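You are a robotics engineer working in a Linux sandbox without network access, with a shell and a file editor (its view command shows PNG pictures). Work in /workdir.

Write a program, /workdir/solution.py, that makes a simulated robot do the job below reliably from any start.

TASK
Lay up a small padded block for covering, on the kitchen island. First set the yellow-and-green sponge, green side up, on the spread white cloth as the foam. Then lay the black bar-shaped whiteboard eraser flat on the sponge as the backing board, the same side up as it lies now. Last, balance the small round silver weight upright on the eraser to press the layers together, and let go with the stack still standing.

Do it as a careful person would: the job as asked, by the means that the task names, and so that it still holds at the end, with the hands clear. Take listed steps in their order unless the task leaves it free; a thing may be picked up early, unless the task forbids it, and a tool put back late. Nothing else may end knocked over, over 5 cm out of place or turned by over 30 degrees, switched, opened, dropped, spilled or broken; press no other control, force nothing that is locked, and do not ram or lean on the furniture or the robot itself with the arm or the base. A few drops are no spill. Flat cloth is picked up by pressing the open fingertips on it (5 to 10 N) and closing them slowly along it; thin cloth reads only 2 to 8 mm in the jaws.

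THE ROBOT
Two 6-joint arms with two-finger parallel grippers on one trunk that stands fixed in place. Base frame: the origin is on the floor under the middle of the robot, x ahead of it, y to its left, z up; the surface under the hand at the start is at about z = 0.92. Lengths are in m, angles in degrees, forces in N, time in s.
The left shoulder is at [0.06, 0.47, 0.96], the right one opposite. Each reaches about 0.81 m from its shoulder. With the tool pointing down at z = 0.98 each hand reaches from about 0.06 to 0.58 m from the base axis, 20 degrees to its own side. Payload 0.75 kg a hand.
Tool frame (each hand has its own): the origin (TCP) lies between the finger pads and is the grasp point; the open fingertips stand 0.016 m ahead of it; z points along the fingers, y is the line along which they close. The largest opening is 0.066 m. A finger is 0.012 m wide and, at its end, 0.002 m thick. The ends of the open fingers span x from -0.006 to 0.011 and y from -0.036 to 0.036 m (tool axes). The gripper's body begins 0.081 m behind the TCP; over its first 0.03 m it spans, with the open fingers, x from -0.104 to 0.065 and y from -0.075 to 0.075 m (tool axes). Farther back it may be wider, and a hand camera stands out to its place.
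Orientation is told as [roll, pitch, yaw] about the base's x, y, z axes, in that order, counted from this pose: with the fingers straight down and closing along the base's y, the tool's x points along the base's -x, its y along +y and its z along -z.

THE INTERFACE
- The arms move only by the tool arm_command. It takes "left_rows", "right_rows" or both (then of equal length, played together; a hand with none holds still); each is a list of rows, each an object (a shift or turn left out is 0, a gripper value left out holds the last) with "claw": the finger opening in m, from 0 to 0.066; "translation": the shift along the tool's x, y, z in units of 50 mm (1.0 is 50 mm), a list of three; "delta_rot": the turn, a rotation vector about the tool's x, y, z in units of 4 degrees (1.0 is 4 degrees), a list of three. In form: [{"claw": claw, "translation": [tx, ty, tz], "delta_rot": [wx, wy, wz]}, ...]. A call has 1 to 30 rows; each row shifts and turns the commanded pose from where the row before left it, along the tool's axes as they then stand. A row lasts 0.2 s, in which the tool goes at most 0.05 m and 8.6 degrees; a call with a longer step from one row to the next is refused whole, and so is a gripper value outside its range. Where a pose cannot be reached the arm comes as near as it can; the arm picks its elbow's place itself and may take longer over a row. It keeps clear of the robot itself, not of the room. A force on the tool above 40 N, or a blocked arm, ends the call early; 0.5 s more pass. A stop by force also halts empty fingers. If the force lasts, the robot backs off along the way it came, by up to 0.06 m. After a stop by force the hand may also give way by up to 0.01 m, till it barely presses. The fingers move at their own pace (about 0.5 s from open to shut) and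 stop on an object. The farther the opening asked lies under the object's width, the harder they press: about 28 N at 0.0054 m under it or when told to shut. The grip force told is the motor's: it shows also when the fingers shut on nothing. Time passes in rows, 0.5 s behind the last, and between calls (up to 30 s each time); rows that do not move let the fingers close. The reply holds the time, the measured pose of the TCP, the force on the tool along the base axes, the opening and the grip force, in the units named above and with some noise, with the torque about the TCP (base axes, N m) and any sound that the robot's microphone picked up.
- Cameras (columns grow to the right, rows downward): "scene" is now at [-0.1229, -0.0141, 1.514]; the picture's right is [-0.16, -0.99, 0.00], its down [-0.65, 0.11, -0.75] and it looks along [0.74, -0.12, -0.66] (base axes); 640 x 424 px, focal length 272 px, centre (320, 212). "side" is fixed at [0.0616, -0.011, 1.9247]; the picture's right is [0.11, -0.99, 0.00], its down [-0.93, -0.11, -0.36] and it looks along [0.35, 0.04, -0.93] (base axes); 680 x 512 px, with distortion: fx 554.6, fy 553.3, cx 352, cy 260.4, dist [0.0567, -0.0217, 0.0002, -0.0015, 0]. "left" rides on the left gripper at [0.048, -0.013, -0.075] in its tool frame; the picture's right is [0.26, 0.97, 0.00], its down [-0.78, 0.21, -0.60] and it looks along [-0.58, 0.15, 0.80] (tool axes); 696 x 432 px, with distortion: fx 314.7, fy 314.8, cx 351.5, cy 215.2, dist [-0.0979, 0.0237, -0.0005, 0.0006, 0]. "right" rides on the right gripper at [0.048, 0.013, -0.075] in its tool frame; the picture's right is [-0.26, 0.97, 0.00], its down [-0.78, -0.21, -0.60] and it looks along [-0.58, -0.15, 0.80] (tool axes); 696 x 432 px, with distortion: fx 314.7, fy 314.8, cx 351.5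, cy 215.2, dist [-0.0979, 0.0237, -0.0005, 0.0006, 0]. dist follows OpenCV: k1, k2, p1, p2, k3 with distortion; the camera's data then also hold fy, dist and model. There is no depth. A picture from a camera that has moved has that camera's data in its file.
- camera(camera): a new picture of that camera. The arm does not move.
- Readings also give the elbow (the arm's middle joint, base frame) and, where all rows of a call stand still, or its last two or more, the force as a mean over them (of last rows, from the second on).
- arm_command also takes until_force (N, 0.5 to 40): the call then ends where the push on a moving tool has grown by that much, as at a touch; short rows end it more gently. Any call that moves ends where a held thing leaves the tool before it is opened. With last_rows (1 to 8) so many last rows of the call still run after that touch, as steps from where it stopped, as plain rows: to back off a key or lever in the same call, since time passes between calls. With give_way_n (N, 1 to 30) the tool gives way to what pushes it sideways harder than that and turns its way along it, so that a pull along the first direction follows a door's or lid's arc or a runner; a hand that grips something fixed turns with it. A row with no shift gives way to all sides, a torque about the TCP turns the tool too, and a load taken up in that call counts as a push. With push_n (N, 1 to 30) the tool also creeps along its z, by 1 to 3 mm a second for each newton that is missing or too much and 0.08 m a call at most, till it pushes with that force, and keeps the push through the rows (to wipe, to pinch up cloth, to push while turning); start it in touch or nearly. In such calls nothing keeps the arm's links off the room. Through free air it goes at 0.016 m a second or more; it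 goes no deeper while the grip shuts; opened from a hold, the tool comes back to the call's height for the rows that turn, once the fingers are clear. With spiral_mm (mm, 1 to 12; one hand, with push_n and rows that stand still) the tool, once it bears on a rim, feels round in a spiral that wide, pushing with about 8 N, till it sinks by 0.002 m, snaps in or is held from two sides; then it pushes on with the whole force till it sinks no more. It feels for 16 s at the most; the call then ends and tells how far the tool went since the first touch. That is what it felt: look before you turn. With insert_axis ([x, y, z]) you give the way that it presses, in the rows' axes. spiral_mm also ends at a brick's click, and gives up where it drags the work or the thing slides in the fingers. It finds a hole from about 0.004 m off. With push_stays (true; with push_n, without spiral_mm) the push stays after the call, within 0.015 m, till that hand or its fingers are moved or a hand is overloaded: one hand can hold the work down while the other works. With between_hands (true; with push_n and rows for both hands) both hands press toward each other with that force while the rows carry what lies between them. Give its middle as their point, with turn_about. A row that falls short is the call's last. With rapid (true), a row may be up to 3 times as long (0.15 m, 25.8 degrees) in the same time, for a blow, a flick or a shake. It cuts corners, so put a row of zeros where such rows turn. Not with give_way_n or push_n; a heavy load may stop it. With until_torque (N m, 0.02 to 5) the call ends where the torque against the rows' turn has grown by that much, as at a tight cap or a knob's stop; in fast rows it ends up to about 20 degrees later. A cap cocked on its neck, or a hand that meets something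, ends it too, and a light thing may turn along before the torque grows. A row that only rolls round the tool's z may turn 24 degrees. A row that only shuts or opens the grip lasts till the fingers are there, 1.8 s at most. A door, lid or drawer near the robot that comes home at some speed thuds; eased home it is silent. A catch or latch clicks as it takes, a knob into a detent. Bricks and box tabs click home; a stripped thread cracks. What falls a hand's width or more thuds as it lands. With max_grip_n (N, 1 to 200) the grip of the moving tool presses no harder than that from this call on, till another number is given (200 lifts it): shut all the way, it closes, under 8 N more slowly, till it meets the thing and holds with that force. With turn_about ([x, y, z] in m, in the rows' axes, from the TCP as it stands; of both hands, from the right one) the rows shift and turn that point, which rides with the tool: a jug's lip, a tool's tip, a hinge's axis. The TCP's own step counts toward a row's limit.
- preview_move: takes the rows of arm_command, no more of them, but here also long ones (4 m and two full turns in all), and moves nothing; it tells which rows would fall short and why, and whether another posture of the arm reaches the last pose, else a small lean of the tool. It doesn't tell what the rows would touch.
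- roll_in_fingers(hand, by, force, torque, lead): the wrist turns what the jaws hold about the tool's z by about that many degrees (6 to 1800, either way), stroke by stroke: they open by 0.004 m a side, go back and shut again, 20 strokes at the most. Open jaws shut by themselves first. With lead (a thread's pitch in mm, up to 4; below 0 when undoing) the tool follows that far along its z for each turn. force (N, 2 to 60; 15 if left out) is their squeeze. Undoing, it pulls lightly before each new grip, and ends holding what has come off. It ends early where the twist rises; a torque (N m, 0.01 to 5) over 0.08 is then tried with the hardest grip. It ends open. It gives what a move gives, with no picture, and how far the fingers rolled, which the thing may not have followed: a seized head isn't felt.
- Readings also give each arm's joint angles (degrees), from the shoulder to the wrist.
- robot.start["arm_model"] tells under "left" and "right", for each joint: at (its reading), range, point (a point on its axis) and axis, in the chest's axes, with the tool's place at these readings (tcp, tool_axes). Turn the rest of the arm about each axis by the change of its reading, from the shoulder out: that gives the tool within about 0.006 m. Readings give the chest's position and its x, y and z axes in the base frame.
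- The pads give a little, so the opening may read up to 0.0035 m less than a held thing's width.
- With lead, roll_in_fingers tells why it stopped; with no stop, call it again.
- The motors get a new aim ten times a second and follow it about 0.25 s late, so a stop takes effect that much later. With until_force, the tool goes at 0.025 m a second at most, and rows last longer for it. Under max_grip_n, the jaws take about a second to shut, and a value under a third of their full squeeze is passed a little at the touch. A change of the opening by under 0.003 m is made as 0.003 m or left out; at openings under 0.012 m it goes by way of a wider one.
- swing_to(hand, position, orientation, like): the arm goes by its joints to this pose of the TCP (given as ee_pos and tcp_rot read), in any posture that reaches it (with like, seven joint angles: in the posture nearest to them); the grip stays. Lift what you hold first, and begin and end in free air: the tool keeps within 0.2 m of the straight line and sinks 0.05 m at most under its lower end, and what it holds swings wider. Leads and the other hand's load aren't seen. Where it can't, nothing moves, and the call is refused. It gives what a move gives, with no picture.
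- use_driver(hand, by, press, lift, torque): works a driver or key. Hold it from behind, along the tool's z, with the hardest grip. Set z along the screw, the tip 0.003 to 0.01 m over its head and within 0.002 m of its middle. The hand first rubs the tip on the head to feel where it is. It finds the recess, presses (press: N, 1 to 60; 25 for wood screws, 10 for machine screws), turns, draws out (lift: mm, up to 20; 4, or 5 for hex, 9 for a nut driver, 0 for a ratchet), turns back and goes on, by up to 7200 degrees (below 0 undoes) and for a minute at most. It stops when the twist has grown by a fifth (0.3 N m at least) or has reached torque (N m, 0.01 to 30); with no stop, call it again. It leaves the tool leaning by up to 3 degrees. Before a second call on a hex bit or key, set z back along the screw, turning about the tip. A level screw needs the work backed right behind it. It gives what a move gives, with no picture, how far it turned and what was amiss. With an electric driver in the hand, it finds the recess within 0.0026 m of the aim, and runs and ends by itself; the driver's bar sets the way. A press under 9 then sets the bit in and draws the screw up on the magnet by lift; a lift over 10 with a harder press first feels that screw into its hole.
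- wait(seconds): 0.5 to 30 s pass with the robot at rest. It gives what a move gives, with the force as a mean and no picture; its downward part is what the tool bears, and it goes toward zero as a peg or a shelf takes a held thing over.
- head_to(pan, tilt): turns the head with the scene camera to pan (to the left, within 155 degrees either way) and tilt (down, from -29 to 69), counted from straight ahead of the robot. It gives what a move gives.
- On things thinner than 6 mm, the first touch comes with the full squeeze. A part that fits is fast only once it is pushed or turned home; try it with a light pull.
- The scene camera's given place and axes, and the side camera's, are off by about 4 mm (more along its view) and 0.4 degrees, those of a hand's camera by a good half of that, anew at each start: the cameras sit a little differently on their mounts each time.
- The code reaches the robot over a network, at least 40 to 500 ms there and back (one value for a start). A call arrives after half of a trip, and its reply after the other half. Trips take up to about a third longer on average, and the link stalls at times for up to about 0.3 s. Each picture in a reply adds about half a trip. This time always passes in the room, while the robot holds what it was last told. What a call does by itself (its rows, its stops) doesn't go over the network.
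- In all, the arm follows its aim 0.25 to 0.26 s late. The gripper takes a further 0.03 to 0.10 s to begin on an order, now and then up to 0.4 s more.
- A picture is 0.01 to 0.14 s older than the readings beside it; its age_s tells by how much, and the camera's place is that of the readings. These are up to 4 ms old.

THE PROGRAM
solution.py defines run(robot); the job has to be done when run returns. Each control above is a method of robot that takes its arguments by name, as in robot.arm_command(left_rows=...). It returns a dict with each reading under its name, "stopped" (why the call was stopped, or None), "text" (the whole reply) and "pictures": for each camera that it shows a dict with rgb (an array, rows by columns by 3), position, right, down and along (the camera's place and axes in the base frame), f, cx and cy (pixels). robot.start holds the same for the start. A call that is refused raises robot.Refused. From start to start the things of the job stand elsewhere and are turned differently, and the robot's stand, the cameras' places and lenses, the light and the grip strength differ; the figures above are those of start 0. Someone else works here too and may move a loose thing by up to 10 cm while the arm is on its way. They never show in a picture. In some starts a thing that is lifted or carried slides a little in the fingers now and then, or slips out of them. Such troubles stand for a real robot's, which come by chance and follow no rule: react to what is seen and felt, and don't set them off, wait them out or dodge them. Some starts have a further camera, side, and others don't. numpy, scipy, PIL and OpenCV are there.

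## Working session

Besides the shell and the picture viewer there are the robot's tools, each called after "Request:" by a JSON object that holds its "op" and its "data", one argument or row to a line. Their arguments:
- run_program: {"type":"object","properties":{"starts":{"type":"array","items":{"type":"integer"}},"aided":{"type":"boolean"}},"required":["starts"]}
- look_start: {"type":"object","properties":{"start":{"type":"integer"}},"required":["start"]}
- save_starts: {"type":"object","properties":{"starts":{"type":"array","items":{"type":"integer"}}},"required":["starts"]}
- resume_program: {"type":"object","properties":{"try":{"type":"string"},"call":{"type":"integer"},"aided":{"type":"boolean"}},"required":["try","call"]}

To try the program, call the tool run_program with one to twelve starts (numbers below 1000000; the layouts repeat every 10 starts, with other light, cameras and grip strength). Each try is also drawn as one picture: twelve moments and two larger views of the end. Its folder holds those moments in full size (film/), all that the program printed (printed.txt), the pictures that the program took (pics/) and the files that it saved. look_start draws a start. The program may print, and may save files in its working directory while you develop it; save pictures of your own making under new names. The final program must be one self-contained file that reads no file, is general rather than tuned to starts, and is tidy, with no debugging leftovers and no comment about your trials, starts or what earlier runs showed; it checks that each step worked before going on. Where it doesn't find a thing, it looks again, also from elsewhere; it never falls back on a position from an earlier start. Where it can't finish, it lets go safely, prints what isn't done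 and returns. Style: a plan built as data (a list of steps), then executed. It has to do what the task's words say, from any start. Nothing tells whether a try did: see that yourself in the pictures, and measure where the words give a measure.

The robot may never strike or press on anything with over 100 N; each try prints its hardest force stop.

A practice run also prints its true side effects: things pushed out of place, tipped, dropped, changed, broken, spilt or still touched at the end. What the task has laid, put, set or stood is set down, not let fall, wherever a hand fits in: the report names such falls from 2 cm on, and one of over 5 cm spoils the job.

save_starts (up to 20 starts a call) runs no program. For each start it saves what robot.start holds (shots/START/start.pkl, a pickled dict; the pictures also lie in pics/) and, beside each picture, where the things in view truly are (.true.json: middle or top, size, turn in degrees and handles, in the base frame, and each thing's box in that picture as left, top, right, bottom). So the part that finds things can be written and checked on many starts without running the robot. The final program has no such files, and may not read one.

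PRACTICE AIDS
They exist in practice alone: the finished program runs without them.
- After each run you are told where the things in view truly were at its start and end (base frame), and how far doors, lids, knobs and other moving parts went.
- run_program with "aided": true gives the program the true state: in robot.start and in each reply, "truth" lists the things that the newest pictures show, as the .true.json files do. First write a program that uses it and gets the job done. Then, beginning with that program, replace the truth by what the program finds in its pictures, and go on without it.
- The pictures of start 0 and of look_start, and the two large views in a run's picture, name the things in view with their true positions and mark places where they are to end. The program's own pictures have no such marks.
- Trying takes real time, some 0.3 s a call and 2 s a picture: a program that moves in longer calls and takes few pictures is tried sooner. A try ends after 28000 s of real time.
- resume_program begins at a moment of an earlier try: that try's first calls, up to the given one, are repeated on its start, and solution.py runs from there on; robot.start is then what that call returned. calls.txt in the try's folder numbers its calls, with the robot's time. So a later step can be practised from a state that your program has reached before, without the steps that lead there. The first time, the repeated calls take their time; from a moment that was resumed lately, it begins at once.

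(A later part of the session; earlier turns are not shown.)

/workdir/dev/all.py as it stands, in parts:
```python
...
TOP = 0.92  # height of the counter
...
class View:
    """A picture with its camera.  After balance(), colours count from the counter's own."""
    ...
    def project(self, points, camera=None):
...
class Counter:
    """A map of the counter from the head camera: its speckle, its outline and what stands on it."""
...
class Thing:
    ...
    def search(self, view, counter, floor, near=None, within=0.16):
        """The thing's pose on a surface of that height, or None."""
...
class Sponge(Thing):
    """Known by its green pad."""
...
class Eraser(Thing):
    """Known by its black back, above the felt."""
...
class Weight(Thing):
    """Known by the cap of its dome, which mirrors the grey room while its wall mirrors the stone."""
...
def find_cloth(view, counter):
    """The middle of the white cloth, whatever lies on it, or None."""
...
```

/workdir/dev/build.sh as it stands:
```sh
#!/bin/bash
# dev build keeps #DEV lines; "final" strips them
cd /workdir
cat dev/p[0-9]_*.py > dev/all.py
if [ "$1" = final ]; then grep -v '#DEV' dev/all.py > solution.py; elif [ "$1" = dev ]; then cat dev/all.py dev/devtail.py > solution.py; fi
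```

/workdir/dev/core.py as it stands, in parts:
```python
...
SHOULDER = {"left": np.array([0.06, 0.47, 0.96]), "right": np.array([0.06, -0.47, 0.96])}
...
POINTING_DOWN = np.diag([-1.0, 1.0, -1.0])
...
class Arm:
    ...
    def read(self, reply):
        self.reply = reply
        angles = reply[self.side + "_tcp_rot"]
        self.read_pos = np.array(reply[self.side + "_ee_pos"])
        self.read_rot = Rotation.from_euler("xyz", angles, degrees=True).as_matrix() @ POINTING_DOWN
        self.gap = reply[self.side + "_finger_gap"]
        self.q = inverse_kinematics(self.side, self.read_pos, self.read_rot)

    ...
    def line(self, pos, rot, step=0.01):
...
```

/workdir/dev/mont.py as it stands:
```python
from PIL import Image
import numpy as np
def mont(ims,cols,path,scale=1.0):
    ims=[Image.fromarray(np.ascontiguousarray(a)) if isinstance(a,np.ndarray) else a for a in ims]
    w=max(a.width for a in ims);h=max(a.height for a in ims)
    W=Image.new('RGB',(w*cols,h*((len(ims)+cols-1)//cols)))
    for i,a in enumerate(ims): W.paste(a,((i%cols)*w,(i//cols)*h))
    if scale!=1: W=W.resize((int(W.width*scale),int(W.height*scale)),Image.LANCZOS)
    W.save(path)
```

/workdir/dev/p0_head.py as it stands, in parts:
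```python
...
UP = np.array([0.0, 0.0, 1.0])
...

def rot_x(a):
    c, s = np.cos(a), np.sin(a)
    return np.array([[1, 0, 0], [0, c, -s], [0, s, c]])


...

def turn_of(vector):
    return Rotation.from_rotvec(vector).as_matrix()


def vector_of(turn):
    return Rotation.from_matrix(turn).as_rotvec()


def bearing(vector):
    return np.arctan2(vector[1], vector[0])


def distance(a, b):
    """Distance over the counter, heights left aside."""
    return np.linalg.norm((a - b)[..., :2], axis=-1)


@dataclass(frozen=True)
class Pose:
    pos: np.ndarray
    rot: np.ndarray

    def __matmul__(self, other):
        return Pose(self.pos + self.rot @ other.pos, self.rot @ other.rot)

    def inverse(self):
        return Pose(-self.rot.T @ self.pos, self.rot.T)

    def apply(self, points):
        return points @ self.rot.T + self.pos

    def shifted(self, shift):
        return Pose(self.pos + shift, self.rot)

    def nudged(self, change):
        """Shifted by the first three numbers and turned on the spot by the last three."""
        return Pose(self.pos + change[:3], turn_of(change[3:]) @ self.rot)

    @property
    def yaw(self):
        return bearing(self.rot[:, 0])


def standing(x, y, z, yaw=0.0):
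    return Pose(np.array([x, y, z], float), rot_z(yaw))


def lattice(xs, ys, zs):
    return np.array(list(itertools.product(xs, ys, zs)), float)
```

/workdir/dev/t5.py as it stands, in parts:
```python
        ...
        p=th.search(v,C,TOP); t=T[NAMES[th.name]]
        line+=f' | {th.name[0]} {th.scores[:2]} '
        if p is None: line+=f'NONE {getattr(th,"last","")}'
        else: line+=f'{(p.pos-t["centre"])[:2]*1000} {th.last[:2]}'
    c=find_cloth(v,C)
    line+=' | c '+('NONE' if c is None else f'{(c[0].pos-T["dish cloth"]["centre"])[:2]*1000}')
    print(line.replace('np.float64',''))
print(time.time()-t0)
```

```bash
cd /workdir; cat > dev/t6.py <<'E'
import sys,pickle; sys.path.insert(0,'/workdir/dev')
from mont import mont
ims=[]
for s in (0,2,4,9):
    log,T=pickle.load(open(f'/workdir/runs/005_start{s}/log.pkl','rb'))
    ims.append([e for e in log if e['tag']=='scene'][0]['pic']['rgb'])
    print([e['tag'][:3] for e in log])
mont(ims,2,'/workdir/pics/m0.png')
for k,v in T.items(): print(k,v)
E
python3 dev/t6.py; cat solution.py | tail -70
```

```text
['sce', 'spo', 'spo', 'spo', 'spo', 'whi', 'whi', 'whi', 'whi', 'nap', 'nap', 'nap', 'nap', 'dis', 'dis', 'cla', 'cla', 'cla', 'cla']
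['sce', 'spo', 'spo', 'spo', 'spo', 'whi', 'whi', 'whi', 'whi', 'nap', 'nap', 'nap', 'nap', 'dis', 'dis', 'cla', 'cla', 'cla', 'cla']
['sce', 'spo', 'spo', 'spo', 'spo', 'whi', 'whi', 'whi', 'whi', 'nap', 'nap', 'nap', 'nap', 'dis', 'dis', 'cla', 'cla', 'cla', 'cla']
['sce', 'spo', 'spo', 'spo', 'spo', 'whi', 'whi', 'whi', 'whi', 'nap', 'nap', 'nap', 'nap', 'dis', 'dis', 'cla', 'cla', 'cla', 'cla']
sponge {'name': 'sponge', 'centre': [0.46, -0.014, 0.936], 'corners': [[0.503, -0.046, 0.937], [0.473, 0.038, 0.949], [0.417, 0.018, 0.937], [0.447, -0.066, 0.923]], 'top_z': 0.952}
dish cloth {'name': 'dish cloth', 'centre': [0.573, 0.168, 0.923], 'corners': [[0.679, 0.082, 0.923], [0.657, 0.278, 0.923], [0.46, 0.257, 0.924], [0.481, 0.061, 0.923]], 'top_z': 0.925, 'own_corners': [[0.46, 0.257, 0.924], [0.481, 0.061, 0.923], [0.679, 0.082, 0.923], [0.657, 0.278, 0.923]], 'lies_open': 1.0}
whiteboard eraser {'name': 'whiteboard eraser', 'centre': [0.333, -0.071, 0.933], 'size': [0.1, 0.03, 0.026], 'yaw': 121.0, 'tilt': 0, 'foot_top_z': [0.92, 0.946]}
napkin weight {'name': 'napkin weight', 'centre': [0.392, 0.202, 0.933], 'size': [0.04, 0.04, 0.027], 'yaw': -61.0, 'tilt': 0, 'foot_top_z': [0.92, 0.947]}
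squeezed lime wedge {'name': 'squeezed lime wedge', 'centre': [0.481, -0.27, 0.952], 'size': [0.033, 0.026, 0.016], 'yaw': -90.0, 'tilt': 0, 'foot_top_z': [0.944, 0.96]}
butcher block board {'name': 'butcher block board', 'centre': [0.441, -0.395, 0.932], 'size': [0.49, 0.34, 0.024], 'yaw': -90.0, 'tilt': 0, 'foot_top_z': [0.92, 0.944]}
                             "delta_rot": (np.degrees(turn) / parts / 4).tolist()})
                rot = rot @ turn_of(turn / parts)
            pos = to_pos
        self.slack = slack
        rows.append({})
        for first in range(0, len(rows), 30):
            self.read(self.robot.arm_command(**{self.side + "_rows": rows[first:first + 30]}))
            if self.reply["stopped"]:
                print('STOPPED', self.reply["stopped"])
                return False
        return True

    def line(self, pos, rot, step=0.01):
        goal = inverse_kinematics(self.side, pos, rot)
        start, end = self.read_pos - HAND * self.read_rot[:, 2], pos - HAND * rot[:, 2]
        count = int(max(np.linalg.norm(end - start) / step, np.abs(goal - self.q).max() / (3.5 * step))) + 1
        path = []
        for t in np.arange(1, count + 1) / count:
            turn = forward_kinematics(self.side, self.q + t * (goal - self.q))[1]
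            path.append(inverse_kinematics(self.side, start + t * (end - start) + HAND * turn[:, 2], turn))
        return self.follow(path)

    def set_claw(self, width):
        self.claw = width
        self.read(self.robot.arm_command(**{self.side + "_rows": [{"claw": width}, {}]}))

import pickle
def run(robot):
    log=[]
    np.set_printoptions(precision=1,suppress=True)
    T={t['name']:t for t in robot.start['truth']}
    arms={h:Arm(robot,h) for h in SHOULDER}
    def park(a):
        s=1 if a.side=='left' else -1
        a.line(np.array([0.27,0.62*s,1.13]),rot_z(0.6*s)@POINTING_DOWN,0.03)
    for a in arms.values(): park(a)
    r=robot.head_to(pan=0,tilt=42)
    c=robot.camera(camera='scene'); log.append(dict(tag='scene',pic=c['pictures']['scene']))
    T.update({t['name']:t for t in c['truth']})
    def go(a,p,R,tag,n=2,step=0.02):
        for i in range(n):
            a.line(p,R,step)
            print(tag,np.degrees(a.q),(a.read_pos-p)*1000,np.degrees(vector_of(a.read_rot@R.T)))
            if np.abs(a.read_pos-p).max()<0.0012: break
    def snap(a,tag):
        c=robot.camera(camera=a.side)
        log.append(dict(tag=tag,pic=c['pictures'][a.side],pos=a.read_pos,rot=a.read_rot,gap=a.gap,side=a.side))
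    def best(a,p,rel):
        az=np.arctan2(*(p-SHOULDER[a.side])[1::-1])
        for tilt in range(0,60,3):
            R=rot_z(az)@rot_y(-np.radians(tilt))@rot_z(np.radians(rel))@POINTING_DOWN
            q=inverse_kinematics(a.side,p,R)
            if q is not None and q[2]>np.radians(22): return R,tilt
    for name in ['sponge','whiteboard eraser','napkin weight','dish cloth']:
        c=np.array(T[name]['centre'])
        a=min(arms.values(),key=lambda a:np.linalg.norm(c-SHOULDER[a.side]))
        for rel in ([0,160] if name!='dish cloth' else [160]):
            R,tilt=best(a,c+[0,0,0.05],rel)
            if name=='dish cloth':
                az=np.arctan2(*(c-SHOULDER[a.side])[1::-1]); R=rot_z(az)@rot_y(-np.radians(33))@rot_z(np.radians(168))@POINTING_DOWN
            hi=c-R[:,2]*0.07+[0,0,0.05]; lo=c-R[:,2]*0.03+[0,0,0.03]
            if name=='dish cloth': lo=c+[0,0,0.05]
            go(a,hi,R,name,1,0.03); snap(a,name)
            go(a,lo,R,name,3,0.008); snap(a,name)
            if name=='dish cloth':
                for w in (0.04,0.025,0.0,0.066):
                    a.set_claw(w); snap(a,'claw')
            go(a,hi,R,name,1,0.03)
        park(a)
    pickle.dump((log,T),open('log.pkl','wb'))
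```

View /workdir/pics/m0.png

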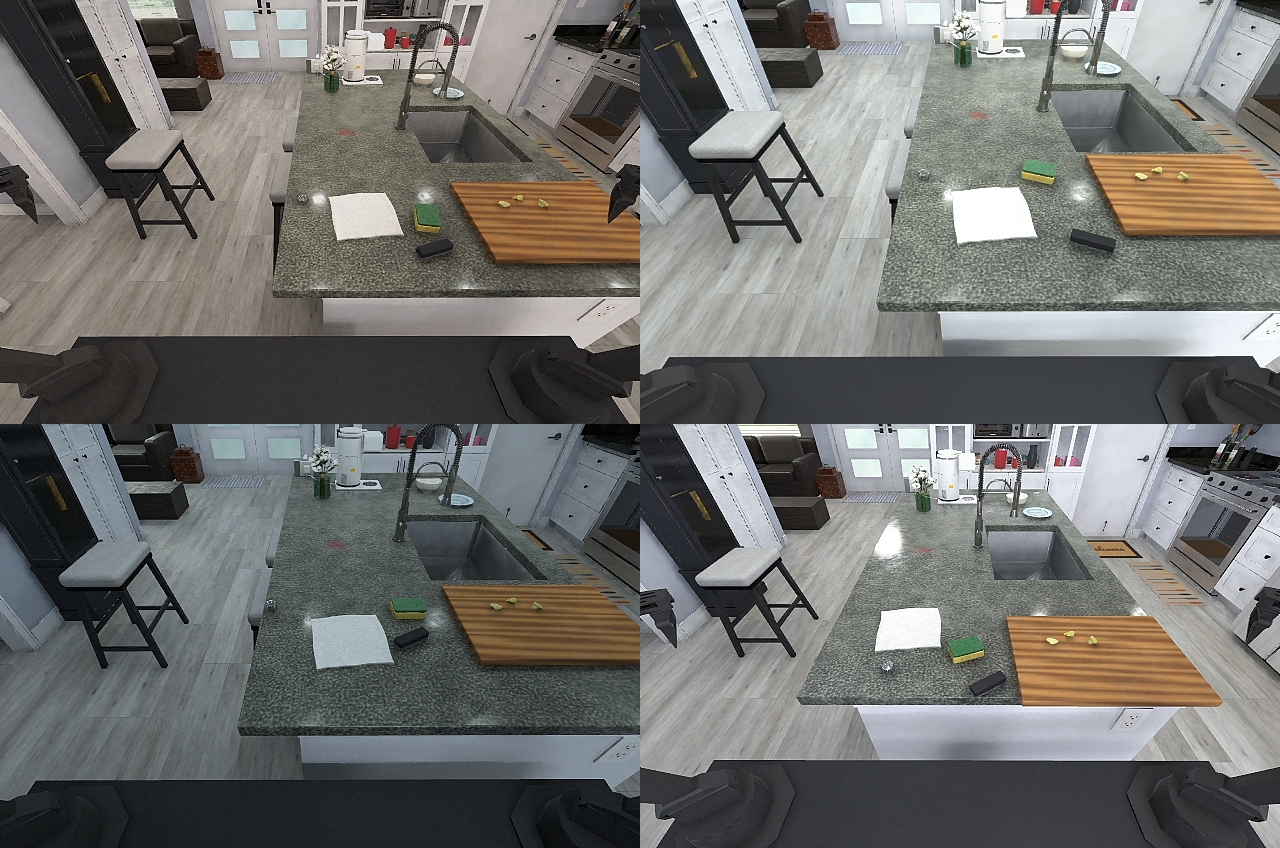

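```bash
cd /workdir; python3 - <<'E'
p='dev/p0_head.py'; s=open(p).read()
a=s.index('def rot_x'); b=s.index('def vector_of')
s=s[:a]+'''def turn_of(vector):
    """The rotation matrix of a rotation vector, or of each in an array."""
    return Rotation.from_rotvec(np.reshape(vector, (-1, 3))).as_matrix().reshape(*np.shape(vector), 3)


def rot_x(angle):
    return turn_of(np.multiply.outer(angle, [1.0, 0.0, 0.0]))


def rot_y(angle):
    return turn_of(np.multiply.outer(angle, [0.0, 1.0, 0.0]))


def rot_z(angle):
    return turn_of(np.multiply.outer(angle, UP))


'''+s[b:]
s=s.replace("return np.arctan2(vector[1], vector[0])","return np.arctan2(vector[..., 1], vector[..., 0])")
a=s.index('@dataclass(frozen=True)'); b=s.index('def lattice')
s=s[:a]+'''@dataclass(frozen=True)
class Pose:
    """A position and a rotation matrix, or matching arrays of them."""
    pos: np.ndarray
    rot: np.ndarray

    def __matmul__(self, other):
        return Pose(self.pos + (self.rot @ other.pos[..., None])[..., 0], self.rot @ other.rot)

    def __getitem__(self, index):
        return Pose(self.pos[index], self.rot[index])

    def inverse(self):
        return Pose(-self.rot.T @ self.pos, self.rot.T)

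    def apply(self, points):
        return points @ self.rot.swapaxes(-1, -2) + (self.pos if self.pos.ndim == 1 else self.pos[..., None, :])

    def shifted(self, shift):
        return Pose(self.pos + shift, self.rot)

    def nudged(self, change):
        """Shifted by the first three numbers and turned on the spot by the last three."""
        return Pose(self.pos + change[:3], turn_of(change[3:]) @ self.rot)

    @property
    def yaw(self):
        return bearing(self.rot[..., 0])


def standing(x, y, z, yaw=0.0):
    x, y, z, yaw = np.broadcast_arrays(x, y, z, yaw)
    return Pose(np.stack([x, y, z], -1).astype(float), rot_z(yaw))


'''+s[b:]
open(p,'w').write(s)
E
cat > dev/collect.py <<'E'

import pickle
def run(robot):
    arms={h:Arm(robot,h) for h in SHOULDER}
    for a in arms.values():
        s=1 if a.side=='left' else -1
        a.line(np.array([0.27,0.62*s,1.13]),rot_z(0.6*s)@POINTING_DOWN,0.045)
    out={'truth':{t['name']:t for t in robot.start['truth']},'start':robot.start['pictures'],'pics':[]}
    for pan,tilt in ((0,42),(-6,36)):
        r=robot.head_to(pan=pan,tilt=tilt)
        c=robot.camera(camera='scene'); out['pics'].append(c['pictures']['scene'])
        out['truth'].update({t['name']:t for t in c['truth']})
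    pickle.dump(out,open('log.pkl','wb'))
E
cat dev/core.py dev/collect.py > solution.py
```

```text
(no output)
```

Request:
{"op": "run_program", "data": {
  "starts": [20,21,22,23,24,25,26,27,28,29,32,34],
  "aided": true
}}

```text
start 20: the program ran to its end; ended at 7 s after 6 calls; force stops 0; side effects: none; picture: runs/008_start20/film.png
truly, at the start (base frame, m): sponge middle [0.491, -0.319, 0.936]; dish cloth middle [0.523, -0.132, 0.923], its own corners [[0.41, -0.043, 0.924], [0.431, -0.239, 0.923], [0.629, -0.218, 0.923], [0.607, -0.022, 0.923]], 100% lying open; whiteboard eraser middle [0.37, -0.307, 0.933], turned -72.0 degrees; napkin weight middle [0.588, 0.063, 0.933], turned -139.0 degrees; squeezed lime wedge middle [0.537, -0.57, 0.952], turned -90.0 degrees
truly, at the end (base frame, m): sponge middle [0.491, -0.319, 0.936]; dish cloth middle [0.523, -0.132, 0.923], its own corners [[0.41, -0.043, 0.924], [0.431, -0.239, 0.923], [0.629, -0.218, 0.923], [0.607, -0.022, 0.923]], 100% lying open; whiteboard eraser middle [0.37, -0.307, 0.933], turned -72.0 degrees; napkin weight middle [0.588, 0.063, 0.933], turned -139.0 degrees; butcher block board middle [0.497, -0.695, 0.932], turned -90.0 degrees; squeezed lime wedge middle [0.537, -0.57, 0.952], turned -90.0 degrees; squeezed lime wedge middle [0.537, -0.69, 0.952], turned 10.0 degrees; squeezed lime wedge middle [0.567, -0.63, 0.952], turned -40.0 degrees

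start 21: the program ran to its end; ended at 9 s after 6 calls; force stops 0; side effects: none; picture: runs/008_start21/film.png
truly, at the start (base frame, m): sponge middle [0.493, -0.069, 0.936]; dish cloth middle [0.573, 0.168, 0.923], its own corners [[0.46, 0.257, 0.924], [0.481, 0.061, 0.923], [0.679, 0.082, 0.923], [0.657, 0.278, 0.923]], 100% lying open; whiteboard eraser middle [0.366, 0.072, 0.933], turned -163.0 degrees; napkin weight middle [0.412, 0.244, 0.933], turned 11.0 degrees; butcher block board middle [0.437, -0.395, 0.932], turned -90.0 degrees; squeezed lime wedge middle [0.477, -0.39, 0.952], turned 10.0 degrees; squeezed lime wedge middle [0.507, -0.33, 0.952], turned -40.0 degrees; squeezed lime wedge middle [0.477, -0.27, 0.952], turned -90.0 degrees
truly, at the end (base frame, m): sponge middle [0.493, -0.069, 0.936]; dish cloth middle [0.573, 0.168, 0.923], its own corners [[0.46, 0.257, 0.924], [0.481, 0.061, 0.923], [0.679, 0.082, 0.923], [0.657, 0.278, 0.923]], 100% lying open; whiteboard eraser middle [0.366, 0.072, 0.933], turned -163.0 degrees; napkin weight middle [0.412, 0.244, 0.933], turned 11.0 degrees; butcher block board middle [0.437, -0.395, 0.932], turned -90.0 degrees; squeezed lime wedge middle [0.477, -0.39, 0.952], turned 10.0 degrees; squeezed lime wedge middle [0.507, -0.33, 0.952], turned -40.0 degrees; squeezed lime wedge middle [0.477, -0.27, 0.952], turned -90.0 degrees

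start 22: the program ran to its end; ended at 10 s after 6 calls; force stops 0; side effects: none; picture: runs/008_start22/film.png
truly, at the start (base frame, m): sponge middle [0.692, -0.238, 0.936]; dish cloth middle [0.523, -0.082, 0.923], its own corners [[0.41, 0.007, 0.924], [0.431, -0.189, 0.923], [0.629, -0.168, 0.923], [0.607, 0.028, 0.923]], 100% lying open; whiteboard eraser middle [0.41, -0.315, 0.933], turned -113.0 degrees; napkin weight middle [0.685, 0.109, 0.933], turned -160.0 degrees
truly, at the end (base frame, m): sponge middle [0.692, -0.238, 0.936]; dish cloth middle [0.523, -0.082, 0.923], its own corners [[0.41, 0.007, 0.924], [0.431, -0.189, 0.923], [0.629, -0.168, 0.923], [0.607, 0.028, 0.923]], 100% lying open; whiteboard eraser middle [0.41, -0.315, 0.933], turned -113.0 degrees; napkin weight middle [0.685, 0.109, 0.933], turned -160.0 degrees; butcher block board middle [0.607, -0.645, 0.932], turned -90.0 degrees; squeezed lime wedge middle [0.647, -0.64, 0.952], turned 10.0 degrees; squeezed lime wedge middle [0.647, -0.52, 0.952], turned -90.0 degrees; squeezed lime wedge middle [0.677, -0.58, 0.952], turned -40.0 degrees

start 23: the program ran to its end; ended at 7 s after 6 calls; force stops 0; side effects: none; picture: runs/008_start23/film.png
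truly, at the start (base frame, m): sponge middle [0.629, -0.312, 0.936]; dish cloth middle [0.523, -0.082, 0.923], its own corners [[0.41, 0.007, 0.924], [0.431, -0.189, 0.923], [0.629, -0.168, 0.923], [0.607, 0.028, 0.923]], 100% lying open; whiteboard eraser middle [0.503, -0.324, 0.933], turned -147.0 degrees; napkin weight middle [0.526, 0.094, 0.933], turned -55.0 degrees
truly, at the end (base frame, m): sponge middle [0.629, -0.312, 0.936]; dish cloth middle [0.523, -0.082, 0.923], its own corners [[0.41, 0.007, 0.924], [0.431, -0.189, 0.923], [0.629, -0.168, 0.923], [0.607, 0.028, 0.923]], 100% lying open; whiteboard eraser middle [0.503, -0.324, 0.933], turned -147.0 degrees; napkin weight middle [0.526, 0.094, 0.933], turned -55.0 degrees; butcher block board middle [0.633, -0.645, 0.932], turned -90.0 degrees; squeezed lime wedge middle [0.673, -0.64, 0.952], turned 10.0 degrees; squeezed lime wedge middle [0.673, -0.52, 0.952], turned -90.0 degrees

start 24: the program ran to its end; ended at 8 s after 6 calls; force stops 0; side effects: none; picture: runs/008_start24/film.png
truly, at the start (base frame, m): sponge middle [0.645, -0.267, 0.936]; dish cloth middle [0.523, -0.082, 0.923], its own corners [[0.41, 0.007, 0.924], [0.431, -0.189, 0.923], [0.629, -0.168, 0.923], [0.607, 0.028, 0.923]], 100% lying open; whiteboard eraser middle [0.514, -0.249, 0.933], turned 118.0 degrees; napkin weight middle [0.669, 0.148, 0.933], turned 73.0 degrees; butcher block board middle [0.593, -0.645, 0.932], turned -90.0 degrees; squeezed lime wedge middle [0.633, -0.64, 0.952], turned 10.0 degrees
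truly, at the end (base frame, m): sponge middle [0.645, -0.267, 0.936]; dish cloth middle [0.523, -0.082, 0.923], its own corners [[0.41, 0.007, 0.924], [0.431, -0.189, 0.923], [0.629, -0.168, 0.923], [0.607, 0.028, 0.923]], 100% lying open; whiteboard eraser middle [0.514, -0.249, 0.933], turned 118.0 degrees; napkin weight middle [0.669, 0.148, 0.933], turned 73.0 degrees; butcher block board middle [0.593, -0.645, 0.932], turned -90.0 degrees; squeezed lime wedge middle [0.633, -0.64, 0.952], turned 10.0 degrees; squeezed lime wedge middle [0.633, -0.52, 0.952], turned -90.0 degrees; squeezed lime wedge middle [0.663, -0.58, 0.952], turned -40.0 degrees

start 25: the program ran to its end; ended at 9 s after 6 calls; force stops 0; side effects: none; picture: runs/008_start25/film.png
truly, at the start (base frame, m): sponge middle [0.486, -0.102, 0.936]; dish cloth middle [0.523, 0.118, 0.923], its own corners [[0.41, 0.207, 0.924], [0.431, 0.011, 0.923], [0.629, 0.032, 0.923], [0.607, 0.228, 0.923]], 100% lying open; whiteboard eraser middle [0.334, -0.087, 0.933], turned -107.0 degrees; napkin weight middle [0.373, 0.166, 0.933], turned -56.0 degrees; butcher block board middle [0.402, -0.445, 0.932], turned -90.0 degrees; squeezed lime wedge middle [0.442, -0.44, 0.952], turned 10.0 degrees; squeezed lime wedge middle [0.472, -0.38, 0.952], turned -40.0 degrees; squeezed lime wedge middle [0.442, -0.32, 0.952], turned -90.0 degrees
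truly, at the end (base frame, m): sponge middle [0.486, -0.102, 0.936]; dish cloth middle [0.523, 0.118, 0.923], its own corners [[0.41, 0.207, 0.924], [0.431, 0.011, 0.923], [0.629, 0.032, 0.923], [0.607, 0.228, 0.923]], 100% lying open; whiteboard eraser middle [0.334, -0.087, 0.933], turned -107.0 degrees; napkin weight middle [0.373, 0.166, 0.933], turned -56.0 degrees; butcher block board middle [0.402, -0.445, 0.932], turned -90.0 degrees; squeezed lime wedge middle [0.442, -0.44, 0.952], turned 10.0 degrees; squeezed lime wedge middle [0.472, -0.38, 0.952], turned -40.0 degrees; squeezed lime wedge middle [0.442, -0.32, 0.952], turned -90.0 degrees

start 26: the program ran to its end; ended at 9 s after 6 calls; force stops 0; side effects: none; picture: runs/008_start26/film.png
truly, at the start (base frame, m): sponge middle [0.604, -0.29, 0.936]; dish cloth middle [0.523, -0.082, 0.923], its own corners [[0.41, 0.007, 0.924], [0.431, -0.189, 0.923], [0.629, -0.168, 0.923], [0.607, 0.028, 0.923]], 100% lying open; whiteboard eraser middle [0.303, -0.203, 0.933], turned 148.0 degrees; napkin weight middle [0.621, 0.067, 0.933], turned 21.0 degrees; butcher block board middle [0.511, -0.645, 0.932], turned -90.0 degrees; squeezed lime wedge middle [0.551, -0.64, 0.952], turned 10.0 degrees; squeezed lime wedge middle [0.581, -0.58, 0.952], turned -40.0 degrees; squeezed lime wedge middle [0.551, -0.52, 0.952], turned -90.0 degrees
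truly, at the end (base frame, m): sponge middle [0.604, -0.29, 0.936]; dish cloth middle [0.523, -0.082, 0.923], its own corners [[0.41, 0.007, 0.924], [0.431, -0.189, 0.923], [0.629, -0.168, 0.923], [0.607, 0.028, 0.923]], 100% lying open; whiteboard eraser middle [0.303, -0.203, 0.933], turned 148.0 degrees; napkin weight middle [0.621, 0.067, 0.933], turned 21.0 degrees; butcher block board middle [0.511, -0.645, 0.932], turned -90.0 degrees; squeezed lime wedge middle [0.551, -0.64, 0.952], turned 10.0 degrees; squeezed lime wedge middle [0.551, -0.52, 0.952], turned -90.0 degrees; squeezed lime wedge middle [0.581, -0.58, 0.952], turned -40.0 degrees

start 27: the program ran to its end; ended at 8 s after 6 calls; force stops 0; side effects: none; picture: runs/008_start27/film.png
truly, at the start (base frame, m): sponge middle [0.496, -0.306, 0.936]; dish cloth middle [0.523, -0.082, 0.923], its own corners [[0.41, 0.007, 0.924], [0.431, -0.189, 0.923], [0.629, -0.168, 0.923], [0.607, 0.028, 0.923]], 100% lying open; whiteboard eraser middle [0.337, -0.159, 0.933], turned 25.0 degrees; napkin weight middle [0.47, 0.133, 0.933], turned -18.0 degrees; squeezed lime wedge middle [0.464, -0.52, 0.952], turned -90.0 degrees
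truly, at the end (base frame, m): sponge middle [0.496, -0.306, 0.936]; dish cloth middle [0.523, -0.082, 0.923], its own corners [[0.41, 0.007, 0.924], [0.431, -0.189, 0.923], [0.629, -0.168, 0.923], [0.607, 0.028, 0.923]], 100% lying open; whiteboard eraser middle [0.337, -0.159, 0.933], turned 25.0 degrees; napkin weight middle [0.47, 0.133, 0.933], turned -18.0 degrees; butcher block board middle [0.424, -0.645, 0.932], turned -90.0 degrees; squeezed lime wedge middle [0.464, -0.64, 0.952], turned 10.0 degrees; squeezed lime wedge middle [0.464, -0.52, 0.952], turned -90.0 degrees; squeezed lime wedge middle [0.494, -0.58, 0.952], turned -40.0 degrees

start 28: the program ran to its end; ended at 8 s after 6 calls; force stops 0; side effects: none; picture: runs/008_start28/film.png
truly, at the start (base frame, m): sponge middle [0.659, -0.318, 0.936]; dish cloth middle [0.523, -0.082, 0.923], its own corners [[0.41, 0.007, 0.924], [0.431, -0.189, 0.923], [0.629, -0.168, 0.923], [0.607, 0.028, 0.923]], 100% lying open; whiteboard eraser middle [0.36, -0.333, 0.933], turned 86.0 degrees; napkin weight middle [0.538, 0.102, 0.933], turned -80.0 degrees; squeezed lime wedge middle [0.666, -0.52, 0.952], turned -90.0 degrees; butcher block board middle [0.626, -0.645, 0.932], turned -90.0 degrees; squeezed lime wedge middle [0.696, -0.58, 0.952], turned -40.0 degrees; squeezed lime wedge middle [0.666, -0.64, 0.952], turned 10.0 degrees
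truly, at the end (base frame, m): sponge middle [0.659, -0.318, 0.936]; dish cloth middle [0.523, -0.082, 0.923], its own corners [[0.41, 0.007, 0.924], [0.431, -0.189, 0.923], [0.629, -0.168, 0.923], [0.607, 0.028, 0.923]], 100% lying open; whiteboard eraser middle [0.36, -0.333, 0.933], turned 86.0 degrees; napkin weight middle [0.538, 0.102, 0.933], turned -80.0 degrees; butcher block board middle [0.626, -0.645, 0.932], turned -90.0 degrees; squeezed lime wedge middle [0.666, -0.64, 0.952], turned 10.0 degrees; squeezed lime wedge middle [0.666, -0.52, 0.952], turned -90.0 degrees

start 29: the program ran to its end; ended at 11 s after 6 calls; force stops 0; side effects: none; picture: runs/008_start29/film.png
truly, at the start (base frame, m): sponge middle [0.46, -0.014, 0.936]; dish cloth middle [0.573, 0.168, 0.923], its own corners [[0.46, 0.257, 0.924], [0.482, 0.061, 0.923], [0.679, 0.082, 0.923], [0.657, 0.278, 0.923]], 100% lying open; whiteboard eraser middle [0.333, -0.071, 0.933], turned 121.0 degrees; napkin weight middle [0.392, 0.202, 0.933], turned -61.0 degrees; squeezed lime wedge middle [0.481, -0.27, 0.952], turned -90.0 degrees; squeezed lime wedge middle [0.511, -0.33, 0.952], turned -40.0 degrees; butcher block board middle [0.441, -0.395, 0.932], turned -90.0 degrees; squeezed lime wedge middle [0.481, -0.39, 0.952], turned 10.0 degrees
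truly, at the end (base frame, m): sponge middle [0.46, -0.014, 0.936]; dish cloth middle [0.573, 0.168, 0.923], its own corners [[0.46, 0.257, 0.924], [0.482, 0.061, 0.923], [0.679, 0.082, 0.923], [0.657, 0.278, 0.923]], 100% lying open; whiteboard eraser middle [0.333, -0.071, 0.933], turned 121.0 degrees; napkin weight middle [0.392, 0.202, 0.933], turned -61.0 degrees; butcher block board middle [0.441, -0.395, 0.932], turned -90.0 degrees; squeezed lime wedge middle [0.481, -0.39, 0.952], turned 10.0 degrees; squeezed lime wedge middle [0.511, -0.33, 0.952], turned -40.0 degrees; squeezed lime wedge middle [0.481, -0.27, 0.952], turned -90.0 degrees

start 32: the program ran to its end; ended at 10 s after 6 calls; force stops 0; side effects: none; picture: runs/008_start32/film.png
truly, at the start (base frame, m): sponge middle [0.692, -0.238, 0.936]; dish cloth middle [0.523, -0.082, 0.923], its own corners [[0.41, 0.007, 0.924], [0.431, -0.189, 0.923], [0.629, -0.168, 0.923], [0.607, 0.028, 0.923]], 100% lying open; whiteboard eraser middle [0.41, -0.315, 0.933], turned -113.0 degrees; napkin weight middle [0.685, 0.109, 0.933], turned -160.0 degrees; squeezed lime wedge middle [0.647, -0.52, 0.952], turned -90.0 degrees
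truly, at the end (base frame, m): sponge middle [0.692, -0.238, 0.936]; dish cloth middle [0.523, -0.082, 0.923], its own corners [[0.41, 0.007, 0.924], [0.431, -0.189, 0.923], [0.629, -0.168, 0.923], [0.607, 0.028, 0.923]], 100% lying open; whiteboard eraser middle [0.41, -0.315, 0.933], turned -113.0 degrees; napkin weight middle [0.685, 0.109, 0.933], turned -160.0 degrees; butcher block board middle [0.607, -0.645, 0.932], turned -90.0 degrees; squeezed lime wedge middle [0.647, -0.52, 0.952], turned -90.0 degrees; squeezed lime wedge middle [0.677, -0.58, 0.952], turned -40.0 degrees

start 34: the program ran to its end; ended at 11 s after 6 calls; force stops 0; side effects: none; picture: runs/008_start34/film.png
truly, at the start (base frame, m): sponge middle [0.645, -0.267, 0.936]; dish cloth middle [0.523, -0.082, 0.923], its own corners [[0.41, 0.007, 0.924], [0.431, -0.189, 0.923], [0.629, -0.168, 0.923], [0.607, 0.028, 0.923]], 100% lying open; whiteboard eraser middle [0.514, -0.249, 0.933], turned 118.0 degrees; napkin weight middle [0.669, 0.148, 0.933], turned 73.0 degrees; squeezed lime wedge middle [0.633, -0.52, 0.952], turned -90.0 degrees
truly, at the end (base frame, m): sponge middle [0.645, -0.267, 0.936]; dish cloth middle [0.523, -0.082, 0.923], its own corners [[0.41, 0.007, 0.924], [0.431, -0.189, 0.923], [0.629, -0.168, 0.923], [0.607, 0.028, 0.923]], 100% lying open; whiteboard eraser middle [0.514, -0.249, 0.933], turned 118.0 degrees; napkin weight middle [0.669, 0.148, 0.933], turned 73.0 degrees; butcher block board middle [0.593, -0.645, 0.932], turned -90.0 degrees; squeezed lime wedge middle [0.633, -0.64, 0.952], turned 10.0 degrees; squeezed lime wedge middle [0.633, -0.52, 0.952], turned -90.0 degrees; squeezed lime wedge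 middle [0.663, -0.58, 0.952], turned -40.0 degrees
```

```bash
cd /workdir; cat > dev/t7.py <<'E'
import sys,pickle,json,glob,time; sys.path.insert(0,'/workdir/dev')
from all import *
from mont import mont
np.set_printoptions(precision=1,suppress=True,linewidth=200)
NAMES={'sponge':'sponge','eraser':'whiteboard eraser','weight':'napkin weight'}
def scenes():
    for f in sorted(glob.glob('/workdir/runs/008_*/log.pkl')):
        d=pickle.load(open(f,'rb'))
        for p in d['pics']: yield f.split('start')[1][:2],p,d['truth']
    for s in (0,2,4,9):
        log,T=pickle.load(open(f'/workdir/runs/005_start{s}/log.pkl','rb'))
        yield s,log[0]['pic'],T
if __name__=='__main__':
  ims=[]
  for s,pic,T in scenes():
    v=View(pic); C=Counter(v); line=f'{s}'
    for th in (Sponge(),Eraser(),Weight()):
        p=th.search(v,C,TOP); t=T[NAMES[th.name]]
        line+=f' | {th.name[0]} {th.scores[:2]} '
        if p is None: line+=f'NONE {getattr(th,"last","")}'
        else: line+=f'{(p.pos-t["centre"])[:2]*1000} {th.last[:2]}'
    u=v.project(np.array(t['centre'])).round().astype(int)
    ims.append(cv2.resize(pic['rgb'][u[1]-16:u[1]+16,u[0]-16:u[0]+16],None,fx=5,fy=5,interpolation=cv2.INTER_NEAREST))
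    c=find_cloth(v,C)
    line+=' | c '+('NONE' if c is None else f'{(c[0].pos-T["dish cloth"]["centre"])[:2]*1000} {c[1]*1000}')
    print(line.replace('np.float64',''))
  mont(ims,8,'/workdir/pics/m0.png')
E
dev/build.sh; python3 dev/t7.py
```

```text
20 | s [0.94] [ 2.2 -4.3] ((1.0), 0.98) | e [0.93, 0.46] [-4.2 -1.6] ((0.97), 1.0) | w [0.82, 0.36] [-1.  -1.3] ((1.0), 0.8) | c [ 1.5 -3.4] [207.  207.9]
20 | s [0.93] [ 1.8 -3.9] ((1.0), 0.98) | e [0.91, 0.38] [-5.4 -2.2] ((0.81), 1.0) | w [0.83, 0.36] [-2.4  1.8] ((0.81), 0.81) | c [ 0.9 -2.7] [208.2 207.6]
21 | s [0.98] [ 6.4 -1.2] ((0.99), 1.0) | e [0.79, 0.57] [-1.3 -4.3] ((0.82), 0.96) | w [0.91, 0.49] [ 0.9 -5.1] ((0.64), 0.89) | c [ 3.  -3.5] [207.1 206.7]
21 | s [0.98] [ 6.4 -2.7] ((0.99), 1.0) | e [0.81, 0.5] [-1.6 -5.2] ((0.85), 0.99) | w [0.96, 0.5] [ 0.5 -6. ] ((0.89), 0.94) | c [ 3.2 -5.8] [205.6 208.2]
22 | s [0.84] [4.5 3.6] ((1.0), 0.88) | e [0.81, 0.48] [-1.   6.5] ((0.82), 0.98) | w [0.77, 0.44] [0.8 4. ] ((0.86), 0.74) | c [ 3.4 10.7] [206.3 221.7]
22 | s [0.85] [6.1 2.4] ((1.0), 0.89) | e [0.77, 0.49] [0.3 6.7] ((0.69), 0.97) | w [0.74, 0.48] [2.9 4.8] ((0.79), 0.68) | c [6.  5.4] [207.7 212.7]
23 | s [0.82] [ 4.3 -2.7] ((0.97), 0.88) | e [0.82, 0.45] [-5.3  0.5] ((0.9), 1.0) | w [0.9, 0.41] [5.2 1.1] ((0.9), 0.86) | c [0.6 3.5] [213.2 217.2]
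23 | s [0.84] [ 4.  -1.7] ((1.0), 0.91) | e [0.82, 0.44] [-5.   1.7] ((0.99), 1.0) | w [0.85, 0.42] [3.3 1.6] ((0.81), 0.82) | c [3.6 2. ] [211.2 210.2]
24 | s [0.87] [-8.6 15. ] ((0.96), 0.9) | e [0.87, 0.46] [-14.1  16.3] ((0.85), 0.98) | w [0.48, 0.39] [-258.5 -145.6] ((0.47), 0.82) | c [-7.5 18.1] [203.7 218. ]
24 | s [0.89] [-5.6 14.4] ((0.94), 0.91) | e [0.85, 0.5] [-11.9  15.2] ((0.81), 0.96) | w [0.52, 0.44] [-10.8  14.1] ((0.71), 0.8) | c [-5.5 12.7] [205.5 209. ]
25 | s [0.96] [-8.3 -0.1] ((1.0), 0.99) | e [0.9, 0.55] [-10.5   1.2] ((0.85), 1.0) | w [0.92, 0.55] [-5.3 -5.2] ((0.68), 0.91) | c [-2.5 -3.9] [215.  203.9]
25 | s [0.97] [-7.   0.2] ((1.0), 1.0) | e [0.91, 0.54] [-8.9  1.9] ((0.79), 0.99) | w [0.94, 0.55] [-4.  -2.8] ((0.9), 0.96) | c [ 4.1 -2.7] [224.6 203.7]
26 | s [0.84] [13.1 -0.9] ((0.85), 0.88) | e [0.83, 0.53] [5.2 0.9] ((0.97), 0.99) | w [0.72, 0.37] [9.4 3. ] ((0.97), 0.77) | c [19.1 10.5] [229.3 226.9]
26 | s [0.85] [14.  -2.3] ((0.93), 0.89) | e [0.83, 0.51] [5.  0.7] ((0.99), 0.98) | w [0.8, 0.35] [9.7 0.3] ((0.85), 0.84) | c [27.1  7.5] [243.7 219.5]
27 | s [0.96] [-1.   2.8] ((1.0), 0.99) | e [0.94, 0.48] [-7.4  2.1] ((1.0), 1.0) | w [0.96, 0.43] [-10.6   0.2] ((1.0), 0.95) | c [ 5.7 10.9] [229.1 221.9]
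27 | s [0.95] [-1.2  2. ] ((1.0), 0.99) | e [0.94, 0.49] [-7.  1.] ((0.96), 1.0) | w [0.97, 0.45] [-10.6  -0.4] ((0.92), 0.94) | c [12.2  7.1] [240.6 214.9]
28 | s [0.81] [-3.8 -4.8] ((1.0), 0.86) | e [0.87, 0.49] [-11.7   0.4] ((0.93), 0.98) | w [0.92, 0.36] [-6.5 -2.1] ((1.0), 0.93) | c [5.5 7.7] [236.3 227.6]
28 | s [0.81] [-5.3 -3.1] ((1.0), 0.87) | e [0.86, 0.47] [-11.8   0.8] ((0.92), 0.99) | w [0.91, 0.38] [-6.6 -0.3] ((1.0), 0.9) | c [11.4  5.8] [247.6 219.2]
29 | s [0.96] [-1.6 -2.3] ((1.0), 0.99) | e [0.87, 0.46] [-8.  -2.7] ((0.85), 0.99) | w [0.91, 0.53] [-1.5  0.3] ((0.76), 0.88) | c [-3.1 -4.3] [210.7 206.9]
29 | s [0.96] [-2.3 -1.3] ((1.0), 0.99) | e [0.88, 0.53] [-9.4 -1.5] ((0.75), 0.99) | w [0.93, 0.47] [-3.3 -1.5] ((0.83), 0.9) | c [-1.7 -4.7] [210.  212.4]
32 | s [0.78] [2.5 8.2] ((0.99), 0.82) | e [0.73, 0.48] [-6.3 11.2] ((0.74), 0.99) | w [0.77, 0.4] [ 2.4 13.7] ((0.76), 0.73) | c [ 1.7 11.5] [210.3 212.8]
32 | s [0.79] [4.1 8.7] ((1.0), 0.84) | e [0.78, 0.49] [-5.2 11.5] ((0.93), 0.99) | w [0.86, 0.44] [ 1.9 12.6] ((1.0), 0.85) | c [ 2.9 11.3] [210.2 211.8]
34 | s [0.87] [ 3.8 -0.3] ((0.97), 0.9) | e [0.92, 0.5] [-4.   1.1] ((0.99), 1.0) | w [0.58, 0.38] [-3.8  3.1] ((0.67), 0.92) | c [ 8.5 10.1] [222.3 227.7]
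34 | s [0.89] [ 3.2 -0.5] ((1.0), 0.92) | e [0.93, 0.49] [-3.7  1. ] ((0.97), 1.0) | w [0.58, 0.4] [-4.2  3.1] ((0.78), 0.9) | c [9.3 6.1] [225.5 219.7]
0 | s [0.96] [  2.3 -11.3] ((0.99), 0.99) | e [0.88, 0.42] [-6.5 -7.6] ((0.65), 0.98) | w [0.81, 0.41] [-0.7 -2.2] ((0.69), 0.78) | c [-0.1 -8.4] [208.2 208.9]
2 | s [0.8] [11.3 -2.3] ((0.96), 0.83) | e [0.79, 0.41] [2.9 1.7] ((0.72), 1.0) | w [0.78, 0.55] [8.2 0.6] ((0.81), 0.74) | c [11.5  7.7] [213.9 226. ]
4 | s [0.9] [-2.3  2. ] ((1.0), 0.93) | e [0.89, 0.41] [-8.4  4. ] ((0.85), 0.99) | w [0.53, 0.46] [-8.6  6.7] ((0.56), 0.79) | c [-0.3 10.2] [212.5 222.2]
9 | s [0.97] [ 4.3 -2.3] ((0.99), 1.0) | e [0.88, 0.53] [-1.7 -3. ] ((0.74), 1.0) | w [0.94, 0.41] [ 3.1 -1.7] ((0.9), 0.93) | c [ 4.7 -4.2] [209.6 207. ]
```

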